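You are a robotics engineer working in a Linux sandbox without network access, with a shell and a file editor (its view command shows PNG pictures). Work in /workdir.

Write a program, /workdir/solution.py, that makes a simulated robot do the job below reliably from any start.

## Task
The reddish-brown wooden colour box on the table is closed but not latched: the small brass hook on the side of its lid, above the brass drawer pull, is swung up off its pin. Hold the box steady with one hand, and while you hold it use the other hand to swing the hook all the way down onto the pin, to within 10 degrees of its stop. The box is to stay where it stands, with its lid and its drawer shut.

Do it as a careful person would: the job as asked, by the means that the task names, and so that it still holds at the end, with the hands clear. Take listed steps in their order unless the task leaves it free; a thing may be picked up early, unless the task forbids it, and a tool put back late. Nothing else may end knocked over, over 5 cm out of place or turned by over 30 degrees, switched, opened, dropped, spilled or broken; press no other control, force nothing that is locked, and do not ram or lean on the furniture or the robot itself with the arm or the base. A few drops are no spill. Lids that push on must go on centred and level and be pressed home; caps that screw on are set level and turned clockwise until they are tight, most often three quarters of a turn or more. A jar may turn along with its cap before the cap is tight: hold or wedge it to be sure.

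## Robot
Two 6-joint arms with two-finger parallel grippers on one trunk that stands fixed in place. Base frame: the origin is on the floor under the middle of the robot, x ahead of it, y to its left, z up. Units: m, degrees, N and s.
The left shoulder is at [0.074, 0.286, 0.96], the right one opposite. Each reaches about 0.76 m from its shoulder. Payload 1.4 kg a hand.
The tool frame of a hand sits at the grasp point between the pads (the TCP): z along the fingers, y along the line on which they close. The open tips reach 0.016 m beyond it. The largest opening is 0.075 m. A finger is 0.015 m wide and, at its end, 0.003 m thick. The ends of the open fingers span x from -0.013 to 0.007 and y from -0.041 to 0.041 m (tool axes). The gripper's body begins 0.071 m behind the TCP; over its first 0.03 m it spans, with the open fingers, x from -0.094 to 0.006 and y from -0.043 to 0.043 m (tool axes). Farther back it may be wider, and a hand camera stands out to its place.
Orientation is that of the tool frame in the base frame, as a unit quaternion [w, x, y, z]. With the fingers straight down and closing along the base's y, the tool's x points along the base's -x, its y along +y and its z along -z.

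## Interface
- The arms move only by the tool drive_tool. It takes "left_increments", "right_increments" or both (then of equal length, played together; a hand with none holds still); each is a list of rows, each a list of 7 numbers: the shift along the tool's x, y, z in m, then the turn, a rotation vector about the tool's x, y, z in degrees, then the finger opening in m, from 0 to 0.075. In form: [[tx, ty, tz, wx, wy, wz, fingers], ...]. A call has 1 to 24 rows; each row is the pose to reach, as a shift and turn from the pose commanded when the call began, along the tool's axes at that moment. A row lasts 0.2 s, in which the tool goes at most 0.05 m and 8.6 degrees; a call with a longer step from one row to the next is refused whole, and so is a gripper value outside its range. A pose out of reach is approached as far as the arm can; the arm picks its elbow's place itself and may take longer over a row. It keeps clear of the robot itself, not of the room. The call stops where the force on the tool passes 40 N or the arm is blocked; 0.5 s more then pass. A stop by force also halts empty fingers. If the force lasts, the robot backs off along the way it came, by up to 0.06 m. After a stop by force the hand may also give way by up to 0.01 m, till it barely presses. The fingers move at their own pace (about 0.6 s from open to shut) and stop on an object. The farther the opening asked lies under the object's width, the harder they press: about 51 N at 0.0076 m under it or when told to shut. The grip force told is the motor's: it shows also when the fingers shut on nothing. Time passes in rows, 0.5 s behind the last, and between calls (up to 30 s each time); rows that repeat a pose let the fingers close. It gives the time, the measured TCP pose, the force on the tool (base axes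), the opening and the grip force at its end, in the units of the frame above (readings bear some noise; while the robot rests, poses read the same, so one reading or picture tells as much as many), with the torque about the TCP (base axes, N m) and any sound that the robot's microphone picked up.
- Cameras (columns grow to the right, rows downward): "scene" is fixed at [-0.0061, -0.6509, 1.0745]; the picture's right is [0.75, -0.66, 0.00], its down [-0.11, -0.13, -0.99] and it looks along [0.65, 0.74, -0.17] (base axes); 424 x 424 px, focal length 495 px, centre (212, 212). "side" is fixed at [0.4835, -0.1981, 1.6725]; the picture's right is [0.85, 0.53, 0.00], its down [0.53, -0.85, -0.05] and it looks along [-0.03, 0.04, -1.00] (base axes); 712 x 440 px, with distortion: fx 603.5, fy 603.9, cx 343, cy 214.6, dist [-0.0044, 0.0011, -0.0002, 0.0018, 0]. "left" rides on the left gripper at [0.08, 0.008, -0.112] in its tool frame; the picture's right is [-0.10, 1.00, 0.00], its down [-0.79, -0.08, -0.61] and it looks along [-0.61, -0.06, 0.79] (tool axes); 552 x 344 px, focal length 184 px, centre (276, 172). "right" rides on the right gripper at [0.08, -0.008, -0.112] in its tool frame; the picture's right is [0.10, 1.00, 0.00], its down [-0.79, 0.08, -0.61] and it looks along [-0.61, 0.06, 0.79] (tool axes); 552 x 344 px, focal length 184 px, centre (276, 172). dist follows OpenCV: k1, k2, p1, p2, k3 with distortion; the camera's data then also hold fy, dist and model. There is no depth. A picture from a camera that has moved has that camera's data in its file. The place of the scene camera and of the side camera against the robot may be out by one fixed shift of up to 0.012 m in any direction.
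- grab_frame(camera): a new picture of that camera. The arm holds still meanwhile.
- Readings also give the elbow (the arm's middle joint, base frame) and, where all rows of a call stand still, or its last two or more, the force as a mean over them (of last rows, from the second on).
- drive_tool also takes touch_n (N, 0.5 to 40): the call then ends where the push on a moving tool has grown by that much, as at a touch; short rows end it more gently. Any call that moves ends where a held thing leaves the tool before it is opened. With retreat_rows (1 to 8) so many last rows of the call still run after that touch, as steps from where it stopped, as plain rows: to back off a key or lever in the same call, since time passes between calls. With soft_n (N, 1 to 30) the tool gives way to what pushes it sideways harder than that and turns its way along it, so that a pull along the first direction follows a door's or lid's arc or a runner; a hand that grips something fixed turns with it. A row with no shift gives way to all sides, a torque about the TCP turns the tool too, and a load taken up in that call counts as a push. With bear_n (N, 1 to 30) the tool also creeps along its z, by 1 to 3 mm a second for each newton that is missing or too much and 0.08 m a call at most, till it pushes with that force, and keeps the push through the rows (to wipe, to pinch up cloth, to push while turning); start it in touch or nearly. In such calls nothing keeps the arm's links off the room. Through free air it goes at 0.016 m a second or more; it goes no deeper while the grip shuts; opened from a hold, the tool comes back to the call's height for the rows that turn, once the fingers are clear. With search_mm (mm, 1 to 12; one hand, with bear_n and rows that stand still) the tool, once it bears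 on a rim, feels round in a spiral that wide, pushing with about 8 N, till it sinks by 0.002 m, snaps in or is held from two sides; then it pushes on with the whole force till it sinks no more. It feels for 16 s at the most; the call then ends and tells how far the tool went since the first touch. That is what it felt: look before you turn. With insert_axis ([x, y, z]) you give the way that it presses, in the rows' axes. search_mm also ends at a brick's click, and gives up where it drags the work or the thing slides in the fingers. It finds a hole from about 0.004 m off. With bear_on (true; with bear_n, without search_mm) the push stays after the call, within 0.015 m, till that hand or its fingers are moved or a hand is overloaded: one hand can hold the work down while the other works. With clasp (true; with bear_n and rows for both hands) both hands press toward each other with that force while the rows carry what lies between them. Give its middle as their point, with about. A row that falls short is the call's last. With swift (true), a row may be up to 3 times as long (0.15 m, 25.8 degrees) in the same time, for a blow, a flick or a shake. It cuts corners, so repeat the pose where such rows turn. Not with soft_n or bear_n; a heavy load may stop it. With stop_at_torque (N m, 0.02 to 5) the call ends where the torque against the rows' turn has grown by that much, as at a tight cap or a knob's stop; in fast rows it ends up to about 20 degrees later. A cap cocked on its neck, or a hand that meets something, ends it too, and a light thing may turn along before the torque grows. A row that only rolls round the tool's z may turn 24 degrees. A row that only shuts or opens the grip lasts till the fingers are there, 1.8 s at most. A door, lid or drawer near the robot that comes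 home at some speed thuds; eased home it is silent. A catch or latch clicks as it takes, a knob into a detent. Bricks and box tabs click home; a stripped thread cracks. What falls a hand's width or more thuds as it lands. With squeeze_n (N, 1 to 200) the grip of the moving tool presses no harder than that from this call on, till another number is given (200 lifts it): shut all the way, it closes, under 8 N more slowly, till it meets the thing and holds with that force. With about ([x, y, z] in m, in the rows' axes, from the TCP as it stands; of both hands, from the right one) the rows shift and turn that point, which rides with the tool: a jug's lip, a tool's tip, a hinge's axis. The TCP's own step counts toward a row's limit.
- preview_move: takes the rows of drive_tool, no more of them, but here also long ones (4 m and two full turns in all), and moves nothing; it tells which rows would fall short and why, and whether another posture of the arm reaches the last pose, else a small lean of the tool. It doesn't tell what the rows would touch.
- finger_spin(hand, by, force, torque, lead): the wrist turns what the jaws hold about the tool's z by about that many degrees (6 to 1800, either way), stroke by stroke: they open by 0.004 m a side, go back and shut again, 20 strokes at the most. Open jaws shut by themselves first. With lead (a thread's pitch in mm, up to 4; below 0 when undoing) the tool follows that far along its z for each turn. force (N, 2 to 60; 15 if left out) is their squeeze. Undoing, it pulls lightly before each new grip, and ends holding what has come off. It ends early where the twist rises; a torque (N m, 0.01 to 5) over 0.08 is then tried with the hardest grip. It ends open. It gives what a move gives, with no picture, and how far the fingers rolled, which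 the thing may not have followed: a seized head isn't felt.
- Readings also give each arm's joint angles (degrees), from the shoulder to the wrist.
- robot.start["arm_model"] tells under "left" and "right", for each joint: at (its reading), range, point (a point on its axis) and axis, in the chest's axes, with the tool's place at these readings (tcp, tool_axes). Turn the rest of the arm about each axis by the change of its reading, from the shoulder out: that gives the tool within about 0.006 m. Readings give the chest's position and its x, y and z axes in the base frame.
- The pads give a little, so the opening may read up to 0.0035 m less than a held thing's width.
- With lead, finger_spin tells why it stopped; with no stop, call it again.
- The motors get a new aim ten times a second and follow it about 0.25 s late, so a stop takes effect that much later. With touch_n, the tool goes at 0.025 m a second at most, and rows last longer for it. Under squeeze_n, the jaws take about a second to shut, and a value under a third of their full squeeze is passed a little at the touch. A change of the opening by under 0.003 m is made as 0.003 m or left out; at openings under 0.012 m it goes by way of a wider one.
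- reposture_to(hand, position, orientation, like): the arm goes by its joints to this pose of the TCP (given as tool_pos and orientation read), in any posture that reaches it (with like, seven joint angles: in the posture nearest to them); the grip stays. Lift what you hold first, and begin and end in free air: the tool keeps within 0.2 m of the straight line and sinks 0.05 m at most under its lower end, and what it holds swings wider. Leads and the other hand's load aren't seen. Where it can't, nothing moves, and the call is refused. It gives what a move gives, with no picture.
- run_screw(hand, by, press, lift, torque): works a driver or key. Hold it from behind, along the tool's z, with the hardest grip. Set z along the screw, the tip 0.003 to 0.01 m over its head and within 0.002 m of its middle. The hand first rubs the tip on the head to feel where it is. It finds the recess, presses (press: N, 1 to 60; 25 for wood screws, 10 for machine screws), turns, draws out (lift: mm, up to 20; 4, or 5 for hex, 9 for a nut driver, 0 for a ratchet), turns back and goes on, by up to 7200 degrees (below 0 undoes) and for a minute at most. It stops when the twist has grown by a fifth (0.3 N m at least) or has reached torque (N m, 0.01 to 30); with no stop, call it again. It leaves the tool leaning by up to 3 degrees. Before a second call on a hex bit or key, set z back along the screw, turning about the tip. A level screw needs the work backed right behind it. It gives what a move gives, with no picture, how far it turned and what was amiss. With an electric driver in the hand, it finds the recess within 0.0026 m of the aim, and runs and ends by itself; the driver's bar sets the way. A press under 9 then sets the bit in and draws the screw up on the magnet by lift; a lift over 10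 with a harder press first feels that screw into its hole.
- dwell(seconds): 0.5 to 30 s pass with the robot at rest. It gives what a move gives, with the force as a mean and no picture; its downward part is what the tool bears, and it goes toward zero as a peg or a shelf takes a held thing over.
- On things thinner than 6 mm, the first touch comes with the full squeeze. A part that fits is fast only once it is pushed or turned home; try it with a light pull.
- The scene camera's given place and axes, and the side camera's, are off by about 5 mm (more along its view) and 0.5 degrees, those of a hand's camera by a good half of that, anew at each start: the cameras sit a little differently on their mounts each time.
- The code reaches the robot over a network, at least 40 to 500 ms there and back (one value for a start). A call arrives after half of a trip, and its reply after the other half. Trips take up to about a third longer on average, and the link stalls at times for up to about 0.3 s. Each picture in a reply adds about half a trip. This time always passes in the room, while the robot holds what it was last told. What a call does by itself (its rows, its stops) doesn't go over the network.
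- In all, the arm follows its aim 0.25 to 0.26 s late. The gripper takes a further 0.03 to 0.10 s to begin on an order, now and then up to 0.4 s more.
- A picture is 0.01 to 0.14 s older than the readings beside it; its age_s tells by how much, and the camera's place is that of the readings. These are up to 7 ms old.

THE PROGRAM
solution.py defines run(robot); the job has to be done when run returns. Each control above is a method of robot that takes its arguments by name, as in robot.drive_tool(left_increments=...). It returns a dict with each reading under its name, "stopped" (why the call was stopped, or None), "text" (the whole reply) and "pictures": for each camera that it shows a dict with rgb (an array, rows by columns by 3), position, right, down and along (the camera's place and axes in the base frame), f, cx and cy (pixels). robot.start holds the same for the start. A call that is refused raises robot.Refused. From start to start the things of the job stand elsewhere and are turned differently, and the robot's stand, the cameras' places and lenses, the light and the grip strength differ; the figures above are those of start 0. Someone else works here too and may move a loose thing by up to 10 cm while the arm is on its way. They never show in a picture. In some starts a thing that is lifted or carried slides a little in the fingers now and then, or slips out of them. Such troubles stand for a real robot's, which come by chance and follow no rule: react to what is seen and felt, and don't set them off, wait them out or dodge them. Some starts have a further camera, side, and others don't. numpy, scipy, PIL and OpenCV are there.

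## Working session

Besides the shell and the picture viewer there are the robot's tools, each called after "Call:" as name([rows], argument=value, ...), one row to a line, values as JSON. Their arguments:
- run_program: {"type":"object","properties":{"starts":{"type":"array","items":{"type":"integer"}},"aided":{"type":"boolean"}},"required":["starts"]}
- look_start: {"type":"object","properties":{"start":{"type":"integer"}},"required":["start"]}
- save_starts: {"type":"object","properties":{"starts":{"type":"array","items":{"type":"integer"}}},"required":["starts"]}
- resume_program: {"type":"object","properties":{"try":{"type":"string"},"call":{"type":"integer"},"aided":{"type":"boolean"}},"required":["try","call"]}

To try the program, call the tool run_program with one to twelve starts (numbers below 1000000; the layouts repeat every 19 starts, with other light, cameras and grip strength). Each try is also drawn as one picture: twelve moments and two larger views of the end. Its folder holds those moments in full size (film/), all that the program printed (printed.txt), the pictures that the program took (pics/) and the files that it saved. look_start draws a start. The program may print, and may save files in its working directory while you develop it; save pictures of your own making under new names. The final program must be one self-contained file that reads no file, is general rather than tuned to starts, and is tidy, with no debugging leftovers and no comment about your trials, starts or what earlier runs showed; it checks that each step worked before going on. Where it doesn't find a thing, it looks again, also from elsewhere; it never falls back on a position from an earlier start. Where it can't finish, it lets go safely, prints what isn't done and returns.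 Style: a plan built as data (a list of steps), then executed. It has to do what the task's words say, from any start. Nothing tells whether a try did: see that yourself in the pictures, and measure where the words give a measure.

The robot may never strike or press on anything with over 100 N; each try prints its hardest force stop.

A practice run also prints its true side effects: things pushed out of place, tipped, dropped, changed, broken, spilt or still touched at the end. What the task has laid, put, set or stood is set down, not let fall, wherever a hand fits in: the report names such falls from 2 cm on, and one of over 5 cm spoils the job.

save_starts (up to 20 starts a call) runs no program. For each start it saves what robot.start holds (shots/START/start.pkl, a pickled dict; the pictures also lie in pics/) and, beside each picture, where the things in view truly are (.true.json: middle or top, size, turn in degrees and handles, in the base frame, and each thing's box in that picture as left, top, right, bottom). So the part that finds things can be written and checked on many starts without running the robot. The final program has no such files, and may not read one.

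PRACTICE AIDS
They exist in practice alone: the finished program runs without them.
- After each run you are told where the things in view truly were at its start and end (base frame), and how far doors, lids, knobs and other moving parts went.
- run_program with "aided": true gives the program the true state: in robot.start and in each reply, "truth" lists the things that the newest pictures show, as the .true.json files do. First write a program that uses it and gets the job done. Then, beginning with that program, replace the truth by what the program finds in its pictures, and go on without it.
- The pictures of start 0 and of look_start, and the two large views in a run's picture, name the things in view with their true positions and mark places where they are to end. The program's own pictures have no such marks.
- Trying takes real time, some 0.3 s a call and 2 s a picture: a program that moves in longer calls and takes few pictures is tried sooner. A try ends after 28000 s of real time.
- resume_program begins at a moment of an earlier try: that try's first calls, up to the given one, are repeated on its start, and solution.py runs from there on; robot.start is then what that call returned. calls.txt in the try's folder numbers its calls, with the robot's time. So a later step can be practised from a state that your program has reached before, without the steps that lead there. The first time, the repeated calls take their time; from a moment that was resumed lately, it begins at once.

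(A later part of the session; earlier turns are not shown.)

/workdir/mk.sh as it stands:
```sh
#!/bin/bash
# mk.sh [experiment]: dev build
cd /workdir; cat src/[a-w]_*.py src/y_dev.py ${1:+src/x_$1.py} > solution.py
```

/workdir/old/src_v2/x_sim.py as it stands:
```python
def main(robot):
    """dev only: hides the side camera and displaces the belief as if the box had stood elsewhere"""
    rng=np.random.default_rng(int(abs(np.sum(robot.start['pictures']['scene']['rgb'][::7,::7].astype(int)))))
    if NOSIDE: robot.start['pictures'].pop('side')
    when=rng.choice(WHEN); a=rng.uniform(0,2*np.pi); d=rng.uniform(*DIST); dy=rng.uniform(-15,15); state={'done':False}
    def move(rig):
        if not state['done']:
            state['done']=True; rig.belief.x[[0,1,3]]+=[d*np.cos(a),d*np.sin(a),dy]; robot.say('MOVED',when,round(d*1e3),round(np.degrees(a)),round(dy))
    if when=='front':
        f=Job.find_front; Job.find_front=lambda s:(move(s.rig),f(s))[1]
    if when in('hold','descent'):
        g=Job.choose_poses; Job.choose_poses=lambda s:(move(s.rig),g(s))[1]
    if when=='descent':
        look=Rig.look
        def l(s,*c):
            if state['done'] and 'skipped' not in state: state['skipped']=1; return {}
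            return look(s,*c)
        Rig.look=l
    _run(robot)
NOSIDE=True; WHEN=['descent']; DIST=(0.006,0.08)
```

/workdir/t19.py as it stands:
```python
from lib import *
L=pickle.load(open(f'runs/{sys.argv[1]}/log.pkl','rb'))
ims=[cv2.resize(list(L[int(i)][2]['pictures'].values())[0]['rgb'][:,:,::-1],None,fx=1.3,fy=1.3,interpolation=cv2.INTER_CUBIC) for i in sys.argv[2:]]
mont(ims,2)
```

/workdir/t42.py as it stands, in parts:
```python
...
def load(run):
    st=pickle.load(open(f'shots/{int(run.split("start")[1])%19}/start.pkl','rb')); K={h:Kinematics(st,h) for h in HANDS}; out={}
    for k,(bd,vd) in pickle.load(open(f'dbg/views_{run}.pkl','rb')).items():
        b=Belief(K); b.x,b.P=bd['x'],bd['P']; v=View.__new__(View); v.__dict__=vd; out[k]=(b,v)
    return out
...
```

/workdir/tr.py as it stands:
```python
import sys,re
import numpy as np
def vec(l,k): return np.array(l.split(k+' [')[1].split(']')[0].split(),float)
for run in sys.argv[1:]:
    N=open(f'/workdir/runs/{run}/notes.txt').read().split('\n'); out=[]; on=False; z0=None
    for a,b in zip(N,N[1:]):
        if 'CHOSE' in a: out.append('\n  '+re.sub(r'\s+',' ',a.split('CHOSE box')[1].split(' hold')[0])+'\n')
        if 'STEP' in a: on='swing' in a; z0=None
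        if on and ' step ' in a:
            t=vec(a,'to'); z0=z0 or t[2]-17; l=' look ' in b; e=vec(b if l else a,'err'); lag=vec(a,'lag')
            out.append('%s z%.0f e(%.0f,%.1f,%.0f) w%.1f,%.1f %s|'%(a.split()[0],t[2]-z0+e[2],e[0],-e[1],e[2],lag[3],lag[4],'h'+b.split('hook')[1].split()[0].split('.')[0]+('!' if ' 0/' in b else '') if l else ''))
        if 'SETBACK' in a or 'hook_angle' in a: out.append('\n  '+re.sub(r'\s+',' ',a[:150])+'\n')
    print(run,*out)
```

Call:
run_program(starts=[69,76,78,80,82,84,85,86,88,89,90,91], aided=true)

```text
start 69: the program ran to its end; ended at 187 s after 95 calls; force stops 0; side effects: none; picture: runs/030_start69/film.png
truly, at the start (base frame, m): mahogany colour box middle [0.624, -0.024, 0.789], turned 9.0 degrees; brass hook middle [0.632, -0.099, 0.825], turned to 80.0 degrees (shut 0.0, open 80.0); colour box lid middle [0.624, -0.022, 0.832], turned to -0.0 degrees (shut 0.0, open 100.0); brass drawer pull middle [0.637, -0.103, 0.779], turned to 0.1 degrees (shut 0.0, open 85.0); colour box drawer middle [0.627, -0.04, 0.771], slid to 0.0 (shut 0.0, open 0.11)
truly, at the end (base frame, m): mahogany colour box middle [0.624, -0.024, 0.789], turned 9.0 degrees; brass hook middle [0.644, -0.097, 0.812], turned to -0.0 degrees (shut 0.0, open 80.0); colour box lid middle [0.624, -0.022, 0.832], turned to -0.0 degrees (shut 0.0, open 100.0); brass drawer pull middle [0.636, -0.102, 0.779], turned to 1.2 degrees (shut 0.0, open 85.0); colour box drawer middle [0.627, -0.04, 0.771], slid to 0.0 (shut 0.0, open 0.11)
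truly, parts that move: brass hook turns from 0 (shut) to 80 (open) degrees: 80 at the start, -0 to 80 on the way, -0 at the end; colour box lid turns from 0 (shut) to 100 (open) degrees: -0 at the start, -0 to -0 on the way, -0 at the end; brass drawer pull turns from 0 (shut) to 85 (open) degrees: 0.1 at the start, 0.1 to 1.2 on the way, 1.2 at the end; colour box drawer slides from 0 (shut) to 110 (open) mm: 0 at the start, 0 to 0 on the way, 0 at the end; supply drawer slides from 0 (shut) to 320 (open) mm: 0 at the start, 0 to 0 on the way, 0 at the end
Done: the hook is seen 0 degrees from its stop.

start 76: the program ran to its end; ended at 163 s after 85 calls; force stops 0; side effects: none; picture: runs/030_start76/film.png
truly, at the start (base frame, m): mahogany colour box middle [0.572, -0.14, 0.789], turned -52.0 degrees; brass hook middle [0.51, -0.183, 0.825], turned to 80.0 degrees (shut 0.0, open 80.0); brass drawer pull middle [0.51, -0.188, 0.779], turned to 0.1 degrees (shut 0.0, open 85.0); colour box lid middle [0.574, -0.138, 0.832], turned to -0.0 degrees (shut 0.0, open 100.0); colour box drawer middle [0.56, -0.149, 0.771], slid to 0.0 (shut 0.0, open 0.11)
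truly, at the end (base frame, m): mahogany colour box middle [0.572, -0.139, 0.789], turned -52.0 degrees; brass drawer pull middle [0.51, -0.188, 0.779], turned to 1.1 degrees (shut 0.0, open 85.0); colour box lid middle [0.574, -0.138, 0.832], turned to -0.0 degrees (shut 0.0, open 100.0); colour box drawer middle [0.56, -0.149, 0.771], slid to 0.0 (shut 0.0, open 0.11)
truly, parts that move: brass hook turns from 0 (shut) to 80 (open) degrees: 80 at the start, 0 to 80 on the way, -0 at the end; brass drawer pull turns from 0 (shut) to 85 (open) degrees: 0.1 at the start, 0.1 to 1.1 on the way, 1.1 at the end; colour box lid turns from 0 (shut) to 100 (open) degrees: -0 at the start, -0 to -0 on the way, -0 at the end; colour box drawer slides from 0 (shut) to 110 (open) mm: 0 at the start, 0 to 0 on the way, 0 at the end; supply drawer slides from 0 (shut) to 320 (open) mm: 0 at the start, 0 to 0 on the way, 0 at the end; right ribbon tab turns from 0 (shut) to 50 (open) degrees: -1 at the start, -1 to -1 on the way, -1 at the end; left ribbon tab turns from 0 (shut) to 50 (open) degrees: -0 at the start, -0 to -0 on the way, -0 at the end
Done: the hook is seen 0 degrees from its stop.

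start 78: the program ran to its end; ended at 182 s after 95 calls; force stops 0; side effects: none; picture: runs/030_start78/film.png
truly, at the start (base frame, m): mahogany colour box middle [0.613, 0.079, 0.789], turned -45.0 degrees; brass hook middle [0.557, 0.03, 0.825], turned to 80.0 degrees (shut 0.0, open 80.0); brass drawer pull middle [0.557, 0.024, 0.779], turned to 0.1 degrees (shut 0.0, open 85.0); colour box lid middle [0.615, 0.081, 0.832], turned to -0.0 degrees (shut 0.0, open 100.0); colour box drawer middle [0.602, 0.068, 0.771], slid to 0.0 (shut 0.0, open 0.11)
truly, at the end (base frame, m): mahogany colour box middle [0.613, 0.08, 0.789], turned -45.0 degrees; brass hook middle [0.566, 0.021, 0.812], turned to -0.0 degrees (shut 0.0, open 80.0); brass drawer pull middle [0.557, 0.024, 0.779], turned to 1.3 degrees (shut 0.0, open 85.0); colour box lid middle [0.615, 0.081, 0.832], turned to -0.0 degrees (shut 0.0, open 100.0); colour box drawer middle [0.602, 0.068, 0.771], slid to 0.0 (shut 0.0, open 0.11)
truly, parts that move: brass hook turns from 0 (shut) to 80 (open) degrees: 80 at the start, -0 to 80 on the way, -0 at the end; brass drawer pull turns from 0 (shut) to 85 (open) degrees: 0.1 at the start, 0.1 to 1.3 on the way, 1.3 at the end; colour box lid turns from 0 (shut) to 100 (open) degrees: -0 at the start, -0 to -0 on the way, -0 at the end; colour box drawer slides from 0 (shut) to 110 (open) mm: 0 at the start, 0 to 0 on the way, 0 at the end; pen drawer slides from 0 (shut) to 320 (open) mm: 0 at the start, 0 to 0 on the way, 0 at the end; right ribbon tab turns from 0 (shut) to 50 (open) degrees: -1 at the start, -1 to -1 on the way, -1 at the end; left ribbon tab turns from 0 (shut) to 50 (open) degrees: -0 at the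 start, -0 to -0 on the way, -0 at the end
Done: the hook is seen 0 degrees from its stop.

start 80: the program ran to its end; ended at 258 s after 115 calls; force stops 0; side effects: none; picture: runs/030_start80/film.png
truly, at the start (base frame, m): mahogany colour box middle [0.644, -0.122, 0.789], turned -22.0 degrees; brass hook middle [0.611, -0.19, 0.825], turned to 80.0 degrees (shut 0.0, open 80.0); brass drawer pull middle [0.614, -0.195, 0.779], turned to 0.1 degrees (shut 0.0, open 85.0); colour box lid middle [0.645, -0.12, 0.832], turned to -0.0 degrees (shut 0.0, open 100.0); colour box drawer middle [0.638, -0.137, 0.771], slid to 0.0 (shut 0.0, open 0.11)
truly, at the end (base frame, m): mahogany colour box middle [0.644, -0.122, 0.789], turned -22.0 degrees; brass hook middle [0.623, -0.195, 0.812], turned to -0.0 degrees (shut 0.0, open 80.0); brass drawer pull middle [0.614, -0.195, 0.779], turned to 1.9 degrees (shut 0.0, open 85.0); colour box lid middle [0.645, -0.12, 0.832], turned to -0.0 degrees (shut 0.0, open 100.0); colour box drawer middle [0.638, -0.137, 0.771], slid to 0.0 (shut 0.0, open 0.11)
truly, parts that move: brass hook turns from 0 (shut) to 80 (open) degrees: 80 at the start, -0 to 80 on the way, -0 at the end; brass drawer pull turns from 0 (shut) to 85 (open) degrees: 0.1 at the start, 0.1 to 1.9 on the way, 1.9 at the end; colour box lid turns from 0 (shut) to 100 (open) degrees: -0 at the start, -0 to -0 on the way, -0 at the end; colour box drawer slides from 0 (shut) to 110 (open) mm: 0 at the start, 0 to 0 on the way, 0 at the end; supply drawer slides from 0 (shut) to 320 (open) mm: 0 at the start, 0 to 0 on the way, 0 at the end
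Done: the hook is seen 0 degrees from its stop.

start 82: the program ran to its end; ended at 251 s after 131 calls; force stops 0; side effects: none; picture: runs/030_start82/film.png
truly, at the start (base frame, m): mahogany colour box middle [0.593, -0.165, 0.789], turned -59.0 degrees; brass hook middle [0.526, -0.2, 0.825], turned to 80.0 degrees (shut 0.0, open 80.0); brass drawer pull middle [0.525, -0.206, 0.779], turned to 0.1 degrees (shut 0.0, open 85.0); colour box lid middle [0.595, -0.164, 0.832], turned to -0.0 degrees (shut 0.0, open 100.0); colour box drawer middle [0.579, -0.174, 0.771], slid to 0.0 (shut 0.0, open 0.11)
truly, at the end (base frame, m): mahogany colour box middle [0.593, -0.165, 0.789], turned -59.0 degrees; brass hook middle [0.533, -0.211, 0.812], turned to -0.0 degrees (shut 0.0, open 80.0); brass drawer pull middle [0.526, -0.206, 0.779], turned to 2.0 degrees (shut 0.0, open 85.0); colour box lid middle [0.595, -0.164, 0.832], turned to -0.0 degrees (shut 0.0, open 100.0); colour box drawer middle [0.58, -0.174, 0.771], slid to 0.0 (shut 0.0, open 0.11)
truly, parts that move: brass hook turns from 0 (shut) to 80 (open) degrees: 80 at the start, -0 to 80 on the way, -0 at the end; brass drawer pull turns from 0 (shut) to 85 (open) degrees: 0.1 at the start, 0.1 to 2 on the way, 2 at the end; colour box lid turns from 0 (shut) to 100 (open) degrees: -0 at the start, -0 to -0 on the way, -0 at the end; colour box drawer slides from 0 (shut) to 110 (open) mm: 0 at the start, 0 to 0 on the way, 0 at the end; supply drawer slides from 0 (shut) to 320 (open) mm: 0 at the start, 0 to 0 on the way, 0 at the end
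check the hook: the hook stands 57 degrees from its stop
Done: the hook is seen 1 degrees from its stop.

start 84: the program ran to its end; ended at 206 s after 91 calls; force stops 0; side effects: none; picture: runs/030_start84/film.png
truly, at the start (base frame, m): mahogany colour box middle [0.675, -0.114, 0.789], turned -89.0 degrees; brass hook middle [0.599, -0.111, 0.825], turned to 80.0 degrees (shut 0.0, open 80.0); brass drawer pull middle [0.596, -0.115, 0.779], turned to 0.1 degrees (shut 0.0, open 85.0); colour box lid middle [0.677, -0.114, 0.832], turned to -0.0 degrees (shut 0.0, open 100.0); colour box drawer middle [0.659, -0.114, 0.771], slid to 0.0 (shut 0.0, open 0.11)
truly, at the end (base frame, m): mahogany colour box middle [0.675, -0.114, 0.789], turned -89.0 degrees; brass hook middle [0.6, -0.123, 0.812], turned to -0.0 degrees (shut 0.0, open 80.0); brass drawer pull middle [0.596, -0.115, 0.779], turned to 1.4 degrees (shut 0.0, open 85.0); colour box lid middle [0.677, -0.114, 0.832], turned to -0.0 degrees (shut 0.0, open 100.0); colour box drawer middle [0.659, -0.114, 0.771], slid to 0.0 (shut 0.0, open 0.11)
truly, parts that move: brass hook turns from 0 (shut) to 80 (open) degrees: 80 at the start, -0 to 80 on the way, -0 at the end; brass drawer pull turns from 0 (shut) to 85 (open) degrees: 0.1 at the start, 0.1 to 1.4 on the way, 1.4 at the end; colour box lid turns from 0 (shut) to 100 (open) degrees: -0 at the start, -0 to -0 on the way, -0 at the end; colour box drawer slides from 0 (shut) to 110 (open) mm: 0 at the start, 0 to 0 on the way, 0 at the end; supply drawer slides from 0 (shut) to 320 (open) mm: 0 at the start, 0 to 0 on the way, 0 at the end; right ribbon tab turns from 0 (shut) to 50 (open) degrees: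 -1 at the start, -1 to -1 on the way, -1 at the end
Done: the hook is seen 0 degrees from its stop.

start 85: the program ran to its end; ended at 185 s after 91 calls; force stops 0; side effects: none; picture: runs/030_start85/film.png
truly, at the start (base frame, m): mahogany colour box middle [0.629, -0.081, 0.789], turned -100.0 degrees; brass hook middle [0.555, -0.063, 0.825], turned to 80.0 degrees (shut 0.0, open 80.0); brass drawer pull middle [0.551, -0.067, 0.779], turned to 0.1 degrees (shut 0.0, open 85.0); colour box lid middle [0.631, -0.081, 0.832], turned to -0.0 degrees (shut 0.0, open 100.0); colour box drawer middle [0.613, -0.078, 0.771], slid to 0.0 (shut 0.0, open 0.11)
truly, at the end (base frame, m): mahogany colour box middle [0.629, -0.081, 0.789], turned -100.0 degrees; brass hook middle [0.553, -0.076, 0.812], turned to -0.0 degrees (shut 0.0, open 80.0); brass drawer pull middle [0.551, -0.067, 0.779], turned to 1.3 degrees (shut 0.0, open 85.0); colour box lid middle [0.631, -0.081, 0.832], turned to -0.0 degrees (shut 0.0, open 100.0); colour box drawer middle [0.613, -0.078, 0.771], slid to 0.0 (shut 0.0, open 0.11)
truly, parts that move: brass hook turns from 0 (shut) to 80 (open) degrees: 80 at the start, -0 to 80 on the way, -0 at the end; brass drawer pull turns from 0 (shut) to 85 (open) degrees: 0.1 at the start, 0.1 to 1.3 on the way, 1.3 at the end; colour box lid turns from 0 (shut) to 100 (open) degrees: -0 at the start, -0 to -0 on the way, -0 at the end; colour box drawer slides from 0 (shut) to 110 (open) mm: 0 at the start, 0 to 0 on the way, 0 at the end; supply drawer slides from 0 (shut) to 320 (open) mm: 0 at the start, 0 to 0 on the way, 0 at the end
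Done: the hook is seen 0 degrees from its stop.

start 86: the program ran to its end; ended at 173 s after 85 calls; force stops 0; side effects: none; picture: runs/030_start86/film.png
truly, at the start (base frame, m): mahogany colour box middle [0.61, 0.097, 0.789], turned -3.0 degrees; brass hook middle [0.601, 0.022, 0.825], turned to 80.0 degrees (shut 0.0, open 80.0); colour box lid middle [0.61, 0.099, 0.832], turned to -0.0 degrees (shut 0.0, open 100.0); colour box drawer middle [0.609, 0.081, 0.771], slid to 0.0 (shut 0.0, open 0.11); brass drawer pull middle [0.605, 0.018, 0.779], turned to 0.1 degrees (shut 0.0, open 85.0)
truly, at the end (base frame, m): mahogany colour box middle [0.609, 0.097, 0.789], turned -3.0 degrees; brass hook middle [0.612, 0.022, 0.812], turned to -0.0 degrees (shut 0.0, open 80.0); colour box lid middle [0.609, 0.099, 0.832], turned to -0.0 degrees (shut 0.0, open 100.0); colour box drawer middle [0.608, 0.081, 0.771], slid to 0.0 (shut 0.0, open 0.11); brass drawer pull middle [0.604, 0.018, 0.779], turned to 1.1 degrees (shut 0.0, open 85.0)
truly, parts that move: brass hook turns from 0 (shut) to 80 (open) degrees: 80 at the start, -0 to 80 on the way, -0 at the end; colour box lid turns from 0 (shut) to 100 (open) degrees: -0 at the start, -0 to -0 on the way, -0 at the end; colour box drawer slides from 0 (shut) to 110 (open) mm: 0 at the start, 0 to 0 on the way, 0 at the end; brass drawer pull turns from 0 (shut) to 85 (open) degrees: 0.1 at the start, 0.1 to 1.1 on the way, 1.1 at the end; pen drawer slides from 0 (shut) to 320 (open) mm: 0 at the start, 0 to 0 on the way, 0 at the end; supply drawer slides from 0 (shut) to 320 (open) mm: 0 at the start, 0 to 0 on the way, 0 at the end
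Done: the hook is seen 0 degrees from its stop.

start 88: the program ran to its end; ended at 191 s after 99 calls; force stops 0; side effects: none; picture: runs/030_start88/film.png
truly, at the start (base frame, m): mahogany colour box middle [0.624, -0.024, 0.789], turned 9.0 degrees; brass hook middle [0.632, -0.099, 0.825], turned to 80.0 degrees (shut 0.0, open 80.0); colour box lid middle [0.624, -0.022, 0.832], turned to -0.0 degrees (shut 0.0, open 100.0); brass drawer pull middle [0.637, -0.103, 0.779], turned to 0.1 degrees (shut 0.0, open 85.0); colour box drawer middle [0.627, -0.04, 0.771], slid to 0.0 (shut 0.0, open 0.11)
truly, at the end (base frame, m): mahogany colour box middle [0.624, -0.024, 0.789], turned 9.0 degrees; brass hook middle [0.644, -0.097, 0.812], turned to -0.0 degrees (shut 0.0, open 80.0); colour box lid middle [0.624, -0.022, 0.832], turned to -0.0 degrees (shut 0.0, open 100.0); brass drawer pull middle [0.636, -0.103, 0.779], turned to 1.2 degrees (shut 0.0, open 85.0); colour box drawer middle [0.627, -0.04, 0.771], slid to 0.0 (shut 0.0, open 0.11)
truly, parts that move: brass hook turns from 0 (shut) to 80 (open) degrees: 80 at the start, -0 to 80 on the way, -0 at the end; colour box lid turns from 0 (shut) to 100 (open) degrees: -0 at the start, -0 to -0 on the way, -0 at the end; brass drawer pull turns from 0 (shut) to 85 (open) degrees: 0.1 at the start, 0.1 to 1.2 on the way, 1.2 at the end; colour box drawer slides from 0 (shut) to 110 (open) mm: 0 at the start, 0 to 0 on the way, 0 at the end; left ribbon tab turns from 0 (shut) to 50 (open) degrees: -0 at the start, -0 to -0 on the way, -0 at the end; supply drawer slides from 0 (shut) to 320 (open) mm: 0 at the start, 0 to 0 on the way, 0 at the end; right ribbon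 tab turns from 0 (shut) to 50 (open) degrees: -1 at the start, -1 to -1 on the way, -1 at the end
Done: the hook is seen 4 degrees from its stop.

start 89: the program ran to its end; ended at 203 s after 87 calls; force stops 0; side effects: none; picture: runs/030_start89/film.png
truly, at the start (base frame, m): mahogany colour box middle [0.589, -0.067, 0.789], turned -35.0 degrees; brass hook middle [0.542, -0.126, 0.825], turned to 80.0 degrees (shut 0.0, open 80.0); brass drawer pull middle [0.543, -0.132, 0.779], turned to 0.1 degrees (shut 0.0, open 85.0); colour box lid middle [0.59, -0.065, 0.832], turned to -0.0 degrees (shut 0.0, open 100.0); colour box drawer middle [0.58, -0.08, 0.771], slid to 0.0 (shut 0.0, open 0.11)
truly, at the end (base frame, m): mahogany colour box middle [0.588, -0.066, 0.789], turned -35.0 degrees; brass hook middle [0.552, -0.132, 0.812], turned to -0.0 degrees (shut 0.0, open 80.0); brass drawer pull middle [0.542, -0.131, 0.779], turned to 1.4 degrees (shut 0.0, open 85.0); colour box lid middle [0.589, -0.064, 0.832], turned to -0.0 degrees (shut 0.0, open 100.0); colour box drawer middle [0.579, -0.079, 0.771], slid to 0.0 (shut 0.0, open 0.11)
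truly, parts that move: brass hook turns from 0 (shut) to 80 (open) degrees: 80 at the start, 0 to 80 on the way, -0 at the end; brass drawer pull turns from 0 (shut) to 85 (open) degrees: 0.1 at the start, 0.1 to 1.4 on the way, 1.4 at the end; colour box lid turns from 0 (shut) to 100 (open) degrees: -0 at the start, -0 to -0 on the way, -0 at the end; colour box drawer slides from 0 (shut) to 110 (open) mm: 0 at the start, 0 to 0 on the way, 0 at the end; right ribbon tab turns from 0 (shut) to 50 (open) degrees: -1 at the start, -1 to -1 on the way, -1 at the end; left ribbon tab turns from 0 (shut) to 50 (open) degrees: -0 at the start, -0 to -0 on the way, -0 at the end; supply drawer slides from 0 (shut) to 320 (open) mm: 0 at the start, 0 to 0 on the way, 0 at the end
Done: the hook is seen 1 degrees from its stop.

start 90: the program ran to its end; ended at 204 s after 90 calls; force stops 0; side effects: none; picture: runs/030_start90/film.png
truly, at the start (base frame, m): mahogany colour box middle [0.57, 0.065, 0.789], turned 169.0 degrees; brass hook middle [0.589, 0.138, 0.825], turned to 80.0 degrees (shut 0.0, open 80.0); colour box lid middle [0.57, 0.063, 0.832], turned to -0.0 degrees (shut 0.0, open 100.0); brass drawer pull middle [0.585, 0.143, 0.779], turned to 0.1 degrees (shut 0.0, open 85.0); colour box drawer middle [0.573, 0.081, 0.771], slid to 0.0 (shut 0.0, open 0.11)
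truly, at the end (base frame, m): mahogany colour box middle [0.57, 0.065, 0.789], turned 169.0 degrees; brass hook middle [0.576, 0.14, 0.812], turned to -0.0 degrees (shut 0.0, open 80.0); colour box lid middle [0.57, 0.063, 0.832], turned to -0.0 degrees (shut 0.0, open 100.0); brass drawer pull middle [0.585, 0.143, 0.779], turned to 1.3 degrees (shut 0.0, open 85.0); colour box drawer middle [0.573, 0.081, 0.771], slid to 0.0 (shut 0.0, open 0.11)
truly, parts that move: brass hook turns from 0 (shut) to 80 (open) degrees: 80 at the start, -0 to 80 on the way, -0 at the end; colour box lid turns from 0 (shut) to 100 (open) degrees: -0 at the start, -0 to -0 on the way, -0 at the end; brass drawer pull turns from 0 (shut) to 85 (open) degrees: 0.1 at the start, 0.1 to 1.3 on the way, 1.3 at the end; colour box drawer slides from 0 (shut) to 110 (open) mm: 0 at the start, 0 to 0 on the way, 0 at the end; pen drawer slides from 0 (shut) to 320 (open) mm: 0 at the start, 0 to 0 on the way, 0 at the end; left ribbon tab turns from 0 (shut) to 50 (open) degrees: -0 at the start, -0 to -0 on the way, -0 at the end; right ribbon tab turns from 0 (shut) to 50 (open) degrees: -1 at the start, -1 to -1 on the way, -1 at the end
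Done: the hook is seen 1 degrees from its stop.

start 91: the program ran to its end; ended at 194 s after 97 calls; force stops 0; side effects: none; picture: runs/030_start91/film.png
truly, at the start (base frame, m): mahogany colour box middle [0.607, -0.07, 0.789], turned -67.0 degrees; brass hook middle [0.536, -0.095, 0.825], turned to 80.0 degrees (shut 0.0, open 80.0); brass drawer pull middle [0.534, -0.101, 0.779], turned to 0.1 degrees (shut 0.0, open 85.0); colour box lid middle [0.609, -0.069, 0.832], turned to -0.0 degrees (shut 0.0, open 100.0); colour box drawer middle [0.592, -0.076, 0.771], slid to 0.0 (shut 0.0, open 0.11)
truly, at the end (base frame, m): mahogany colour box middle [0.607, -0.07, 0.789], turned -67.0 degrees; brass hook middle [0.541, -0.107, 0.812], turned to -0.0 degrees (shut 0.0, open 80.0); brass drawer pull middle [0.534, -0.101, 0.779], turned to 1.4 degrees (shut 0.0, open 85.0); colour box lid middle [0.609, -0.069, 0.832], turned to -0.0 degrees (shut 0.0, open 100.0); colour box drawer middle [0.592, -0.076, 0.771], slid to 0.0 (shut 0.0, open 0.11)
truly, parts that move: brass hook turns from 0 (shut) to 80 (open) degrees: 80 at the start, -0 to 80 on the way, -0 at the end; brass drawer pull turns from 0 (shut) to 85 (open) degrees: 0.1 at the start, 0.1 to 1.4 on the way, 1.4 at the end; colour box lid turns from 0 (shut) to 100 (open) degrees: -0 at the start, -0 to -0 on the way, -0 at the end; colour box drawer slides from 0 (shut) to 110 (open) mm: 0 at the start, 0 to 0 on the way, 0 at the end; supply drawer slides from 0 (shut) to 320 (open) mm: 0 at the start, 0 to 0 on the way, 0 at the end; right ribbon tab turns from 0 (shut) to 50 (open) degrees: -1 at the start, -1 to -1 on the way, -1 at the end
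Done: the hook is seen 3 degrees from its stop.
```

```bash
cd /workdir; python3 tr.py 030_start82 | head -8 | cut -c1-900; grep -n "STEP" runs/030_start80/notes.txt | awk '{printf "%s %s %s | ",$1,$3,$4}'; echo; sed -n '/find its front/,/choose poses/p' runs/030_start80/notes.txt | cut -c1-110 | grep -v travel | head -30
```

```text
030_start82 
   [ 601.2 -162.4 758.8 -58.8] right shut 40+24 [-91. 26. 10.]
 
  [44] hook_angle 78 0.18
 [49] z18 e(1,0.6,1) w0.2,-0.1 h79| [51] z9 e(-1,0.2,-1) w-0.1,0.1 h79| [53] z8 e(-0,-1.7,2) w-0.0,-0.1 h79| [55] z4 e(-2,2.2,-2) w-0.1,-0.0 h79| [57] z6 e(2,-2.4,4) w-0.4,-0.2 h79| [59] z1 e(-2,1.0,-1) w0.1,0.1 h71| [61] z-0 e(-1,-0.9,2) w-0.2,0.0 h65| [63] z-7 e(2,1.3,-1) w-0.1,0.1 h51| [65] z-6 e(0,-2.1,0) w-0.1,-0.2 h50| [67] z-10 e(-2,2.3,-0) w-0.2,-0.0 h43| [69] z-14 e(-0,4.9,-4) w-0.7,-0.3 h43| [71] z-17 e(-2,4.2,-3) w-0.9,-0.2 h44| [73] z-15 e(-1,4.4,-1) w-1.6,-0.2 h48| [75] z-17 e(-0,3.6,0) w-0.8,0.2 h48| [77] z-17 e(0,2.7,0) w-0.3,0.0 h50| [79] z-21 e(-1,1.4,0) w-0.6,-0.1 h53| [81] z-22 e(0,-0.5,2) w-0.3,0.1 h54| [83] z-20 e(-0,1.5,2) w-0.2,0.2 | [84] z-19 e(1,0.8,1) w-0.1,0.2 | [85] z38 e(1,0.8,-2) w-0.0,0.1 | 
  [88] hook_angle 57 0.21
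 
  [88] SETBACK the hook stands 57 degrees from its stop None
1:[0] find the | 3:[4] find its | 16:[18] find the | 17:[18] choose poses | 19:[18] hold the | 37:[45] find the | 41:[48] swing the | 112:[103] check the | 116:[106] let go | 120:[111] check the | 
[4] STEP find its front
[10]   look side 38/38 scene 65/72 left 51/55 err [ 7.   3.3 -7.4] hook 80.0 0.3s
[12]   pull side 0.0
[12]   pull scene 0.0
[12]   pull left 1.0
[17]   look side 34/34 scene 61/72 right 47/61 err [-1.2 -4.1  4.7] hook 80.0 0.8s
[18]   pull side 0.0
[18]   pull scene 0.0
[18]   pull right 1.0
[18] STEP find the fingers
[18] STEP choose poses
```

```bash
cd /workdir && python3 tr.py 030_start80 | sed -n 5p | cut -c1-1300; python3 - <<'EOF'
import glob,pickle,numpy as np
for d in sorted(glob.glob('/workdir/runs/030_*')+glob.glob('/workdir/runs/027_*')):
    L=pickle.load(open(d+'/log.pkl','rb')); F=[max(np.linalg.norm(r[h+'_force']) for h in('left','right')) for n,k,r in L if 'left_force' in r]
    print(d.split('start')[1],round(max(F)),end=' | ')
EOF
```

```text
 [53] z18 e(-2,2.3,2) w-0.1,0.0 h79| [55] z22 e(2,-0.4,5) w-0.7,-0.2 h79| [57] z11 e(-1,0.0,-6) w0.6,-0.1 h79| [59] z14 e(-3,-0.2,-3) w-0.2,-0.0 h79| [61] z16 e(-1,-0.1,-1) w0.7,-0.0 h79| [63] z16 e(2,-1.1,6) w0.1,-0.0 h79| [65] z8 e(-2,-0.9,-2) w0.3,-0.1 h79| [67] z3 e(-1,0.7,-3) w-0.1,-0.1 h79| [69] z3 e(0,-0.7,1) w-0.1,-0.1 h77| [71] z1 e(3,0.2,3) w0.2,-0.1 h54| [73] z-3 e(-1,0.6,-1) w1.0,-0.2 h53| [75] z-5 e(-1,-1.0,1) w-0.3,-0.2 h49| [77] z-7 e(3,-0.1,3) w-0.6,0.1 h43| [79] z-11 e(0,1.3,-1) w0.4,-0.2 h30| [81] z-12 e(2,-0.3,2) w-0.1,0.2 | [85] z-18 e(-2,1.2,-4) w-0.4,0.1 | [89] z-17 e(-0,-1.0,1) w0.3,-0.3 h3| [91] z-19 e(-0,-3.1,3) w-0.7,0.1 h-0| [93] z-21 e(2,-0.7,1) w-0.5,0.2 | [97] z-22 e(-2,0.2,2) w-0.4,0.2 | [101] z-24 e(-3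,0.0,-2) w0.3,-0.0 | [102] z-16 e(3,-1.1,4) w-0.0,0.1 | [103] z44 e(-1,1.3,4) w-0.5,0.1 | 
102 17 | 106 13 | 69 12 | 70 8 | 71 11 | 72 15 | 73 12 | 74 8 | 75 13 | 77 12 | 79 15 | 81 12 | 69 12 | 76 14 | 78 12 | 80 12 | 82 9 | 84 13 | 85 12 | 86 11 | 88 12 | 89 9 | 90 13 | 91 11 | 
```

```bash
cd /workdir && sed -n '/^\[79\]/,/^\[101\]/p' runs/030_start80/notes.txt | grep -v " step " | cut -c1-100 | awk 'NR<12 || /look/'; python3 t19.py 030_start80 80 82
```

```text
[80]   look right 31/56 err [ 0.5 -1.3 -0.9] hook 30.9 0.7s
[84]    try [ 66. -12. 160.] side 27/28 scene 51/61 right 31/55
[84]    try [ 68. -15. 250.] side 0/31 scene 40/62 right 0/46
[84]    try [ 67. -15.  25.] side 0/29 scene 0/58 right 0/49
[84]    try [ 63. -13. 130.] side 0/23 scene 0/48 right 0/44
[84]    try [ 68. -15.  70.] side 0/31 scene 40/62 right 0/46
[84]    try [ 66. -12. 160.] side 27/28 scene 51/61 right 31/55
[84]   look side 27/28 scene 51/61 right 31/55 err [2.9 0.7 1.8] hook 29.0 11.9s
[88]    try [ 66. -12. 160.] side 28/29 scene 51/63 right 32/56
[88]    try [ 68. -15. 245.] side 0/31 scene 36/65 right 0/53
[88]    try [ 68. -15.  65.] side 0/31 scene 36/65 right 0/53
[88]   look side 0/24 scene 0/51 right 0/49 err [-2.8 -1.6 -4.4] hook 16.6 10.9s
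[90]   look right 33/59 err [-0.2  1.   0.6] hook 3.5 0.5s
[92]   look right 32/59 err [-0.5  3.1  2.8] hook -0.0 0.5s
[96]   look side 27/28 scene 52/61 right 0/51 err [2.5 0.7 0.6] hook -0.0 9.8s
[100]   look side 27/28 scene 50/59 right 0/54 err [-1.8 -0.2  2.1] hook -0.0 10.9s
```

View /workdir/dbg/a.png

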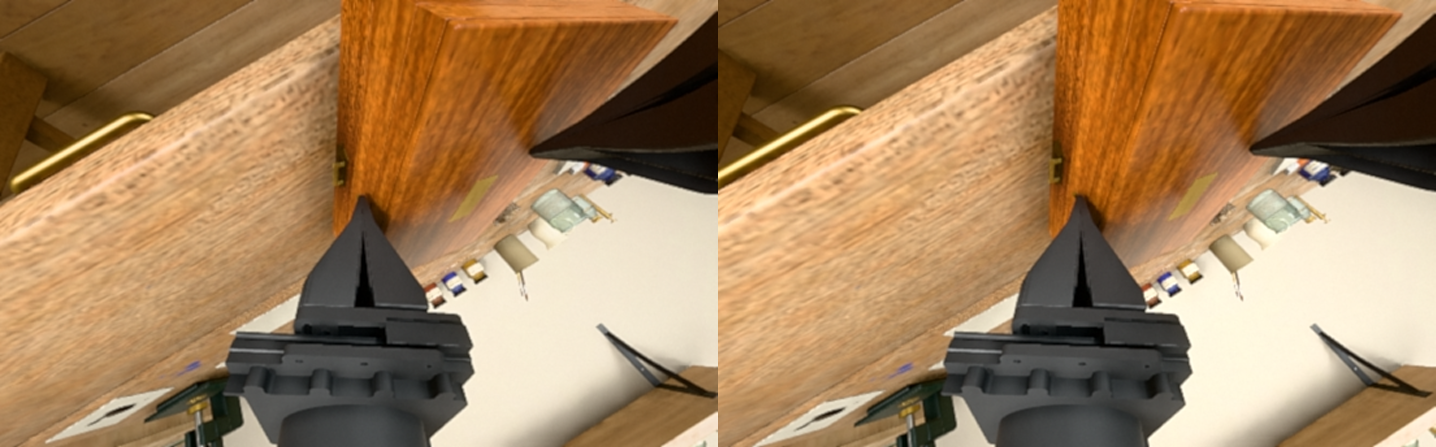

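```bash
cd /workdir && cat src/x_sim.py | head -34; ./mk.sh sim
```

```text
def main(robot):
    """dev only: failure paths"""
    n={'search':0}; y=robot.start['left_tool_pos'][1]
    case=CASES[min(CASES,key=lambda k:np.abs(np.array(TRUE[k][:2])-robot.truth['mahogany colour box']['centre'][:2]).sum())]
    robot.say('CASE',case)
    if case=='lost':
        f=Rig.search
        def search(s,views):
            n['search']+=1
            return f(s,[v for v in views if v.name in HANDS]) if 4<=n['search']<=8 else None if n['search']<4 else f(s,views)
        Rig.search=search
    if case=='unreachable': globals()['find_strokes']=lambda rig:[]
    if case=='stuck':
        g=Job.swing_hook
        def swing(s):
            step=Rig.step; k={'n':0}
            def st(r,h,p):
                k['n']+=1
                if k['n']==7: raise Setback('pretend')
                return step(r,h,p)
            Rig.step=st
            try: g(s)
            finally: Rig.step=step
        Job.swing_hook=swing; PLAN[5]=PLAN[5]._replace(fallbacks=['choose poses'])
    if case=='blind':
        h=Job.check_box
        def cb(s):
            s.rig.fixed_cameras=[]; h(s)
        Job.check_box=cb
    _run(robot)
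TRUE={0:(.5738,-.1379),2:(.6147,.0807),4:(.6449,-.1201),6:(.5949,-.164)}
CASES={0:'lost',2:'unreachable',4:'stuck',6:'blind'}
```

Call:
run_program(starts=[92,93,1005,125], aided=true)

```text
start 92: the program ran to its end; ended at 54 s after 30 calls; force stops 0; side effects: none; picture: runs/031_start92/film.png
truly, at the start (base frame, m): mahogany colour box middle [0.635, 0.079, 0.789], turned -113.0 degrees; brass hook middle [0.567, 0.112, 0.825], turned to 80.0 degrees (shut 0.0, open 80.0); brass drawer pull middle [0.562, 0.109, 0.779], turned to 0.1 degrees (shut 0.0, open 85.0); colour box lid middle [0.637, 0.078, 0.832], turned to -0.0 degrees (shut 0.0, open 100.0); colour box drawer middle [0.62, 0.085, 0.771], slid to 0.0 (shut 0.0, open 0.11)
truly, at the end (base frame, m): mahogany colour box middle [0.635, 0.079, 0.789], turned -113.0 degrees; brass hook middle [0.567, 0.112, 0.825], turned to 80.0 degrees (shut 0.0, open 80.0); brass drawer pull middle [0.562, 0.109, 0.779], turned to 0.1 degrees (shut 0.0, open 85.0); colour box lid middle [0.637, 0.078, 0.832], turned to -0.0 degrees (shut 0.0, open 100.0); colour box drawer middle [0.62, 0.085, 0.771], slid to 0.0 (shut 0.0, open 0.11)
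truly, parts that move: brass hook turns from 0 (shut) to 80 (open) degrees: 80 at the start, 80 to 80 on the way, 80 at the end; brass drawer pull turns from 0 (shut) to 85 (open) degrees: 0.1 at the start, 0.1 to 0.1 on the way, 0.1 at the end; colour box lid turns from 0 (shut) to 100 (open) degrees: -0 at the start, -0 to -0 on the way, -0 at the end; colour box drawer slides from 0 (shut) to 110 (open) mm: 0 at the start, 0 to 0 on the way, 0 at the end
choose poses: the hook is out of reach
choose poses: the hook is out of reach
choose poses: the hook is out of reach
Not done: choose poses, hold the box, find the hook, swing the hook down, check the hook, let go, check the box

start 93: the program ran to its end; ended at 165 s after 85 calls; force stops 0; side effects: none; picture: runs/031_start93/film.png
truly, at the start (base frame, m): mahogany colour box middle [0.587, -0.222, 0.789], turned -52.0 degrees; brass hook middle [0.525, -0.265, 0.825], turned to 80.0 degrees (shut 0.0, open 80.0); brass drawer pull middle [0.524, -0.271, 0.779], turned to 0.1 degrees (shut 0.0, open 85.0); colour box lid middle [0.589, -0.221, 0.832], turned to -0.0 degrees (shut 0.0, open 100.0); colour box drawer middle [0.574, -0.232, 0.771], slid to 0.0 (shut 0.0, open 0.11)
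truly, at the end (base frame, m): mahogany colour box middle [0.587, -0.223, 0.789], turned -52.0 degrees; brass hook middle [0.533, -0.275, 0.812], turned to -0.0 degrees (shut 0.0, open 80.0); brass drawer pull middle [0.524, -0.271, 0.779], turned to 1.2 degrees (shut 0.0, open 85.0); colour box lid middle [0.589, -0.221, 0.832], turned to -0.0 degrees (shut 0.0, open 100.0); colour box drawer middle [0.574, -0.232, 0.771], slid to 0.0 (shut 0.0, open 0.11)
truly, parts that move: brass hook turns from 0 (shut) to 80 (open) degrees: 80 at the start, -0 to 80 on the way, -0 at the end; brass drawer pull turns from 0 (shut) to 85 (open) degrees: 0.1 at the start, 0.1 to 1.2 on the way, 1.2 at the end; colour box lid turns from 0 (shut) to 100 (open) degrees: -0 at the start, -0 to -0 on the way, -0 at the end; colour box drawer slides from 0 (shut) to 110 (open) mm: 0 at the start, 0 to 0 on the way, 0 at the end; supply drawer slides from 0 (shut) to 320 (open) mm: 0 at the start, 0 to 0 on the way, 0 at the end; right ribbon tab turns from 0 (shut) to 50 (open) degrees: -1 at the start, -1 to -1 on the way, -1 at the end
Done: the hook is seen 0 degrees from its stop.

start 1005: the program ran to its end; ended at 183 s after 87 calls; force stops 0; side effects: none; picture: runs/031_start1005/film.png
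truly, at the start (base frame, m): mahogany colour box middle [0.587, -0.222, 0.789], turned -52.0 degrees; brass hook middle [0.525, -0.265, 0.825], turned to 80.0 degrees (shut 0.0, open 80.0); colour box lid middle [0.589, -0.221, 0.832], turned to -0.0 degrees (shut 0.0, open 100.0); colour box drawer middle [0.575, -0.232, 0.771], slid to 0.0 (shut 0.0, open 0.11)
truly, at the end (base frame, m): mahogany colour box middle [0.587, -0.222, 0.789], turned -52.0 degrees; brass hook middle [0.533, -0.275, 0.812], turned to -0.0 degrees (shut 0.0, open 80.0); colour box lid middle [0.589, -0.221, 0.832], turned to -0.0 degrees (shut 0.0, open 100.0); colour box drawer middle [0.575, -0.232, 0.771], slid to 0.0 (shut 0.0, open 0.11)
truly, parts that move: brass hook turns from 0 (shut) to 80 (open) degrees: 80 at the start, -0 to 80 on the way, -0 at the end; colour box lid turns from 0 (shut) to 100 (open) degrees: -0 at the start, -0 to -0 on the way, -0 at the end; colour box drawer slides from 0 (shut) to 110 (open) mm: 0 at the start, 0 to 0 on the way, 0 at the end; supply drawer slides from 0 (shut) to 320 (open) mm: 0 at the start, 0 to 0 on the way, 0 at the end; brass drawer pull turns from 0 (shut) to 85 (open) degrees: 0.1 at the start, 0.1 to 1.3 on the way, 1.3 at the end
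Done: the hook is seen 3 degrees from its stop.

start 125: the program ran to its end; ended at 317 s after 172 calls; force stops 0; side effects: none; picture: runs/031_start125/film.png
truly, at the start (base frame, m): mahogany colour box middle [0.54, -0.087, 0.789], turned 80.0 degrees; brass hook middle [0.613, -0.104, 0.825], turned to 80.0 degrees (shut 0.0, open 80.0); colour box lid middle [0.538, -0.086, 0.832], turned to -0.0 degrees (shut 0.0, open 100.0); colour box drawer middle [0.556, -0.089, 0.771], slid to 0.0 (shut 0.0, open 0.11); brass drawer pull middle [0.618, -0.101, 0.779], turned to 0.1 degrees (shut 0.0, open 85.0)
truly, at the end (base frame, m): mahogany colour box middle [0.54, -0.086, 0.789], turned 80.0 degrees; brass hook middle [0.615, -0.092, 0.812], turned to 0.2 degrees (shut 0.0, open 80.0); colour box lid middle [0.538, -0.086, 0.832], turned to -0.0 degrees (shut 0.0, open 100.0); colour box drawer middle [0.556, -0.089, 0.771], slid to 0.0 (shut 0.0, open 0.11); brass drawer pull middle [0.618, -0.1, 0.779], turned to 2.4 degrees (shut 0.0, open 85.0)
truly, parts that move: brass hook turns from 0 (shut) to 80 (open) degrees: 80 at the start, -0 to 80 on the way, 0.2 at the end; colour box lid turns from 0 (shut) to 100 (open) degrees: -0 at the start, -0 to -0 on the way, -0 at the end; colour box drawer slides from 0 (shut) to 110 (open) mm: 0 at the start, 0 to 0 on the way, 0 at the end; brass drawer pull turns from 0 (shut) to 85 (open) degrees: 0.1 at the start, 0.1 to 2.4 on the way, 2.4 at the end; left ribbon tab turns from 0 (shut) to 50 (open) degrees: -0 at the start, -0 to -0 on the way, -0 at the end; right ribbon tab turns from 0 (shut) to 50 (open) degrees: -1 at the start, -1 to -1 on the way, -1 at the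 end
check the hook: the hook stands 6 degrees from its stop
Done: the hook is seen 2 degrees from its stop.
```

```bash
cd /workdir && grep -h CASE runs/031_*/notes.txt | tr '\n' ' '; grep -l "CASE unreachable" runs/031_*/notes.txt; sed -n '/^def main/,$p' runs/021_start13/solution.py > src/x_move.py; cat src/x_move.py; ./mk.sh move
```

```text
[0] CASE blind [0] CASE lost [0] CASE unreachable [0] CASE blind runs/031_start92/notes.txt
def main(robot):
    """dev only: hides the side camera and displaces the belief as if the box had stood elsewhere"""
    rng=np.random.default_rng(int(abs(np.sum(robot.start['pictures']['scene']['rgb'][::7,::7].astype(int)))))
    if NOSIDE: robot.start['pictures'].pop('side')
    when=rng.choice(WHEN); a=rng.uniform(0,2*np.pi); d=np.exp(rng.uniform(*np.log(DIST))); dy=rng.uniform(-1,1)*d*150; state={'done':False}
    def move(rig):
        if not state['done']:
            state['done']=True; rig.belief.x[[0,1,3]]+=[d*np.cos(a),d*np.sin(a),dy]; robot.say('MOVED',when,round(d*1e3),round(np.degrees(a)),round(dy))
    if when=='front':
        f=Job.find_front; Job.find_front=lambda s:(move(s.rig),f(s))[1]
    if when=='hold':
        g=Job.choose_poses; Job.choose_poses=lambda s:(move(s.rig),g(s))[1]
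    if when=='descent':
        w=Job.watch; Job.watch=lambda s,*h:(w(s,*h),move(s.rig))[0]
    _run(robot)
NOSIDE=True; WHEN=['hold','descent']; DIST=(0.008,0.05)
```

Call:
run_program(starts=[92,94,1024], aided=true)

```text
start 92: the program ran to its end; ended at 220 s after 106 calls; force stops 0; side effects: none; picture: runs/032_start92/film.png
truly, at the start (base frame, m): mahogany colour box middle [0.635, 0.079, 0.789], turned -113.0 degrees; brass hook middle [0.567, 0.112, 0.825], turned to 80.0 degrees (shut 0.0, open 80.0); brass drawer pull middle [0.562, 0.109, 0.779], turned to 0.1 degrees (shut 0.0, open 85.0); colour box lid middle [0.637, 0.078, 0.832], turned to -0.0 degrees (shut 0.0, open 100.0); colour box drawer middle [0.62, 0.085, 0.771], slid to 0.0 (shut 0.0, open 0.11)
truly, at the end (base frame, m): mahogany colour box middle [0.635, 0.079, 0.789], turned -113.0 degrees; brass hook middle [0.562, 0.1, 0.812], turned to -0.0 degrees (shut 0.0, open 80.0); brass drawer pull middle [0.562, 0.109, 0.779], turned to 1.2 degrees (shut 0.0, open 85.0); colour box lid middle [0.637, 0.078, 0.832], turned to -0.0 degrees (shut 0.0, open 100.0); colour box drawer middle [0.62, 0.085, 0.771], slid to 0.0 (shut 0.0, open 0.11)
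truly, parts that move: brass hook turns from 0 (shut) to 80 (open) degrees: 80 at the start, -0 to 80 on the way, -0 at the end; brass drawer pull turns from 0 (shut) to 85 (open) degrees: 0.1 at the start, 0.1 to 1.2 on the way, 1.2 at the end; colour box lid turns from 0 (shut) to 100 (open) degrees: -0 at the start, -0 to -0 on the way, -0 at the end; colour box drawer slides from 0 (shut) to 110 (open) mm: 0 at the start, 0 to 0 on the way, 0 at the end; right ribbon tab turns from 0 (shut) to 50 (open) degrees: -1 at the start, -1 to -1 on the way, -1 at the end; left ribbon tab turns from 0 (shut) to 50 (open) degrees: -0 at the start, -0 to -0 on the way, -0 at the end
hold the box: the box has been moved
Done: the hook is seen 1 degrees from its stop.

start 94: the program ran to its end; ended at 260 s after 106 calls; force stops 0; side effects: none; picture: runs/032_start94/film.png
truly, at the start (base frame, m): mahogany colour box middle [0.63, -0.1, 0.789], turned -113.0 degrees; colour box lid middle [0.632, -0.101, 0.832], turned to -0.0 degrees (shut 0.0, open 100.0); colour box drawer middle [0.615, -0.094, 0.771], slid to 0.0 (shut 0.0, open 0.11)
truly, at the end (base frame, m): mahogany colour box middle [0.629, -0.101, 0.789], turned -113.0 degrees; colour box lid middle [0.631, -0.101, 0.832], turned to -0.0 degrees (shut 0.0, open 100.0); colour box drawer middle [0.615, -0.094, 0.771], slid to 0.0 (shut 0.0, open 0.11)
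truly, parts that move: colour box lid turns from 0 (shut) to 100 (open) degrees: -0 at the start, -0 to -0 on the way, -0 at the end; colour box drawer slides from 0 (shut) to 110 (open) mm: 0 at the start, 0 to 0 on the way, 0 at the end; brass hook turns from 0 (shut) to 80 (open) degrees: 80 at the start, -0 to 80 on the way, -0 at the end; brass drawer pull turns from 0 (shut) to 85 (open) degrees: 0.1 at the start, 0.1 to 1.4 on the way, 1.4 at the end; supply drawer slides from 0 (shut) to 320 (open) mm: 0 at the start, 0 to 0 on the way, 0 at the end
hold the box: the box has been moved
Done: the hook is seen 0 degrees from its stop.

start 1024: the program ran to its end; ended at 160 s after 81 calls; force stops 0; side effects: none; picture: runs/032_start1024/film.png
truly, at the start (base frame, m): mahogany colour box middle [0.587, -0.222, 0.789], turned -52.0 degrees; brass hook middle [0.525, -0.265, 0.825], turned to 80.0 degrees (shut 0.0, open 80.0); brass drawer pull middle [0.524, -0.271, 0.779], turned to 0.1 degrees (shut 0.0, open 85.0); colour box lid middle [0.589, -0.221, 0.832], turned to -0.0 degrees (shut 0.0, open 100.0); colour box drawer middle [0.574, -0.232, 0.771], slid to 0.0 (shut 0.0, open 0.11)
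truly, at the end (base frame, m): mahogany colour box middle [0.587, -0.223, 0.789], turned -52.0 degrees; brass hook middle [0.533, -0.275, 0.812], turned to -0.0 degrees (shut 0.0, open 80.0); brass drawer pull middle [0.524, -0.271, 0.779], turned to 1.1 degrees (shut 0.0, open 85.0); colour box lid middle [0.589, -0.221, 0.832], turned to -0.0 degrees (shut 0.0, open 100.0); colour box drawer middle [0.575, -0.232, 0.771], slid to 0.0 (shut 0.0, open 0.11)
truly, parts that move: brass hook turns from 0 (shut) to 80 (open) degrees: 80 at the start, -0 to 80 on the way, -0 at the end; brass drawer pull turns from 0 (shut) to 85 (open) degrees: 0.1 at the start, 0.1 to 1.1 on the way, 1.1 at the end; colour box lid turns from 0 (shut) to 100 (open) degrees: -0 at the start, -0 to -0 on the way, -0 at the end; colour box drawer slides from 0 (shut) to 110 (open) mm: 0 at the start, 0 to 0 on the way, 0 at the end; supply drawer slides from 0 (shut) to 320 (open) mm: 0 at the start, 0 to 0 on the way, 0 at the end; right ribbon tab turns from 0 (shut) to 50 (open) degrees: -1 at the start, -1 to -1 on the way, -1 at the end
Done: the hook is seen 0 degrees from its stop.
```

```bash
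cd /workdir && cat src/[a-w]_*.py > solution.py && cp solution.py old/final_b.py && python3 - <<'EOF'
import ast,re
s=open('solution.py').read(); t=ast.parse(s)
names=[n.id for n in ast.walk(t) if isinstance(n,ast.Name) and isinstance(n.ctx,ast.Load)]+[n.attr for n in ast.walk(t) if isinstance(n,ast.Attribute)]
defs=[n.name for n in ast.walk(t) if isinstance(n,(ast.FunctionDef,ast.ClassDef))]+[n.id for n in ast.walk(t) if isinstance(n,ast.Name) and isinstance(n.ctx,ast.Store)]
print('unused',{d for d in defs if d not in names}); print(len(s.split('\n')),max(map(len,s.split('\n'))),re.findall(r'open\(|pickle|truth|debug',s))
g={}; exec(s,g); print([p.name for p in g['PLAN']])
EOF
md5sum solution.py
```

```text
unused {'_', '__init__'}
1201 120 []
['find the box', 'find its front', 'find the fingers', 'choose poses', 'hold the box', 'find the hook', 'swing the hook down', 'check the hook', 'let go', 'check the box']
5b871b7836c1f2ea8aae005b43310d71  solution.py
```

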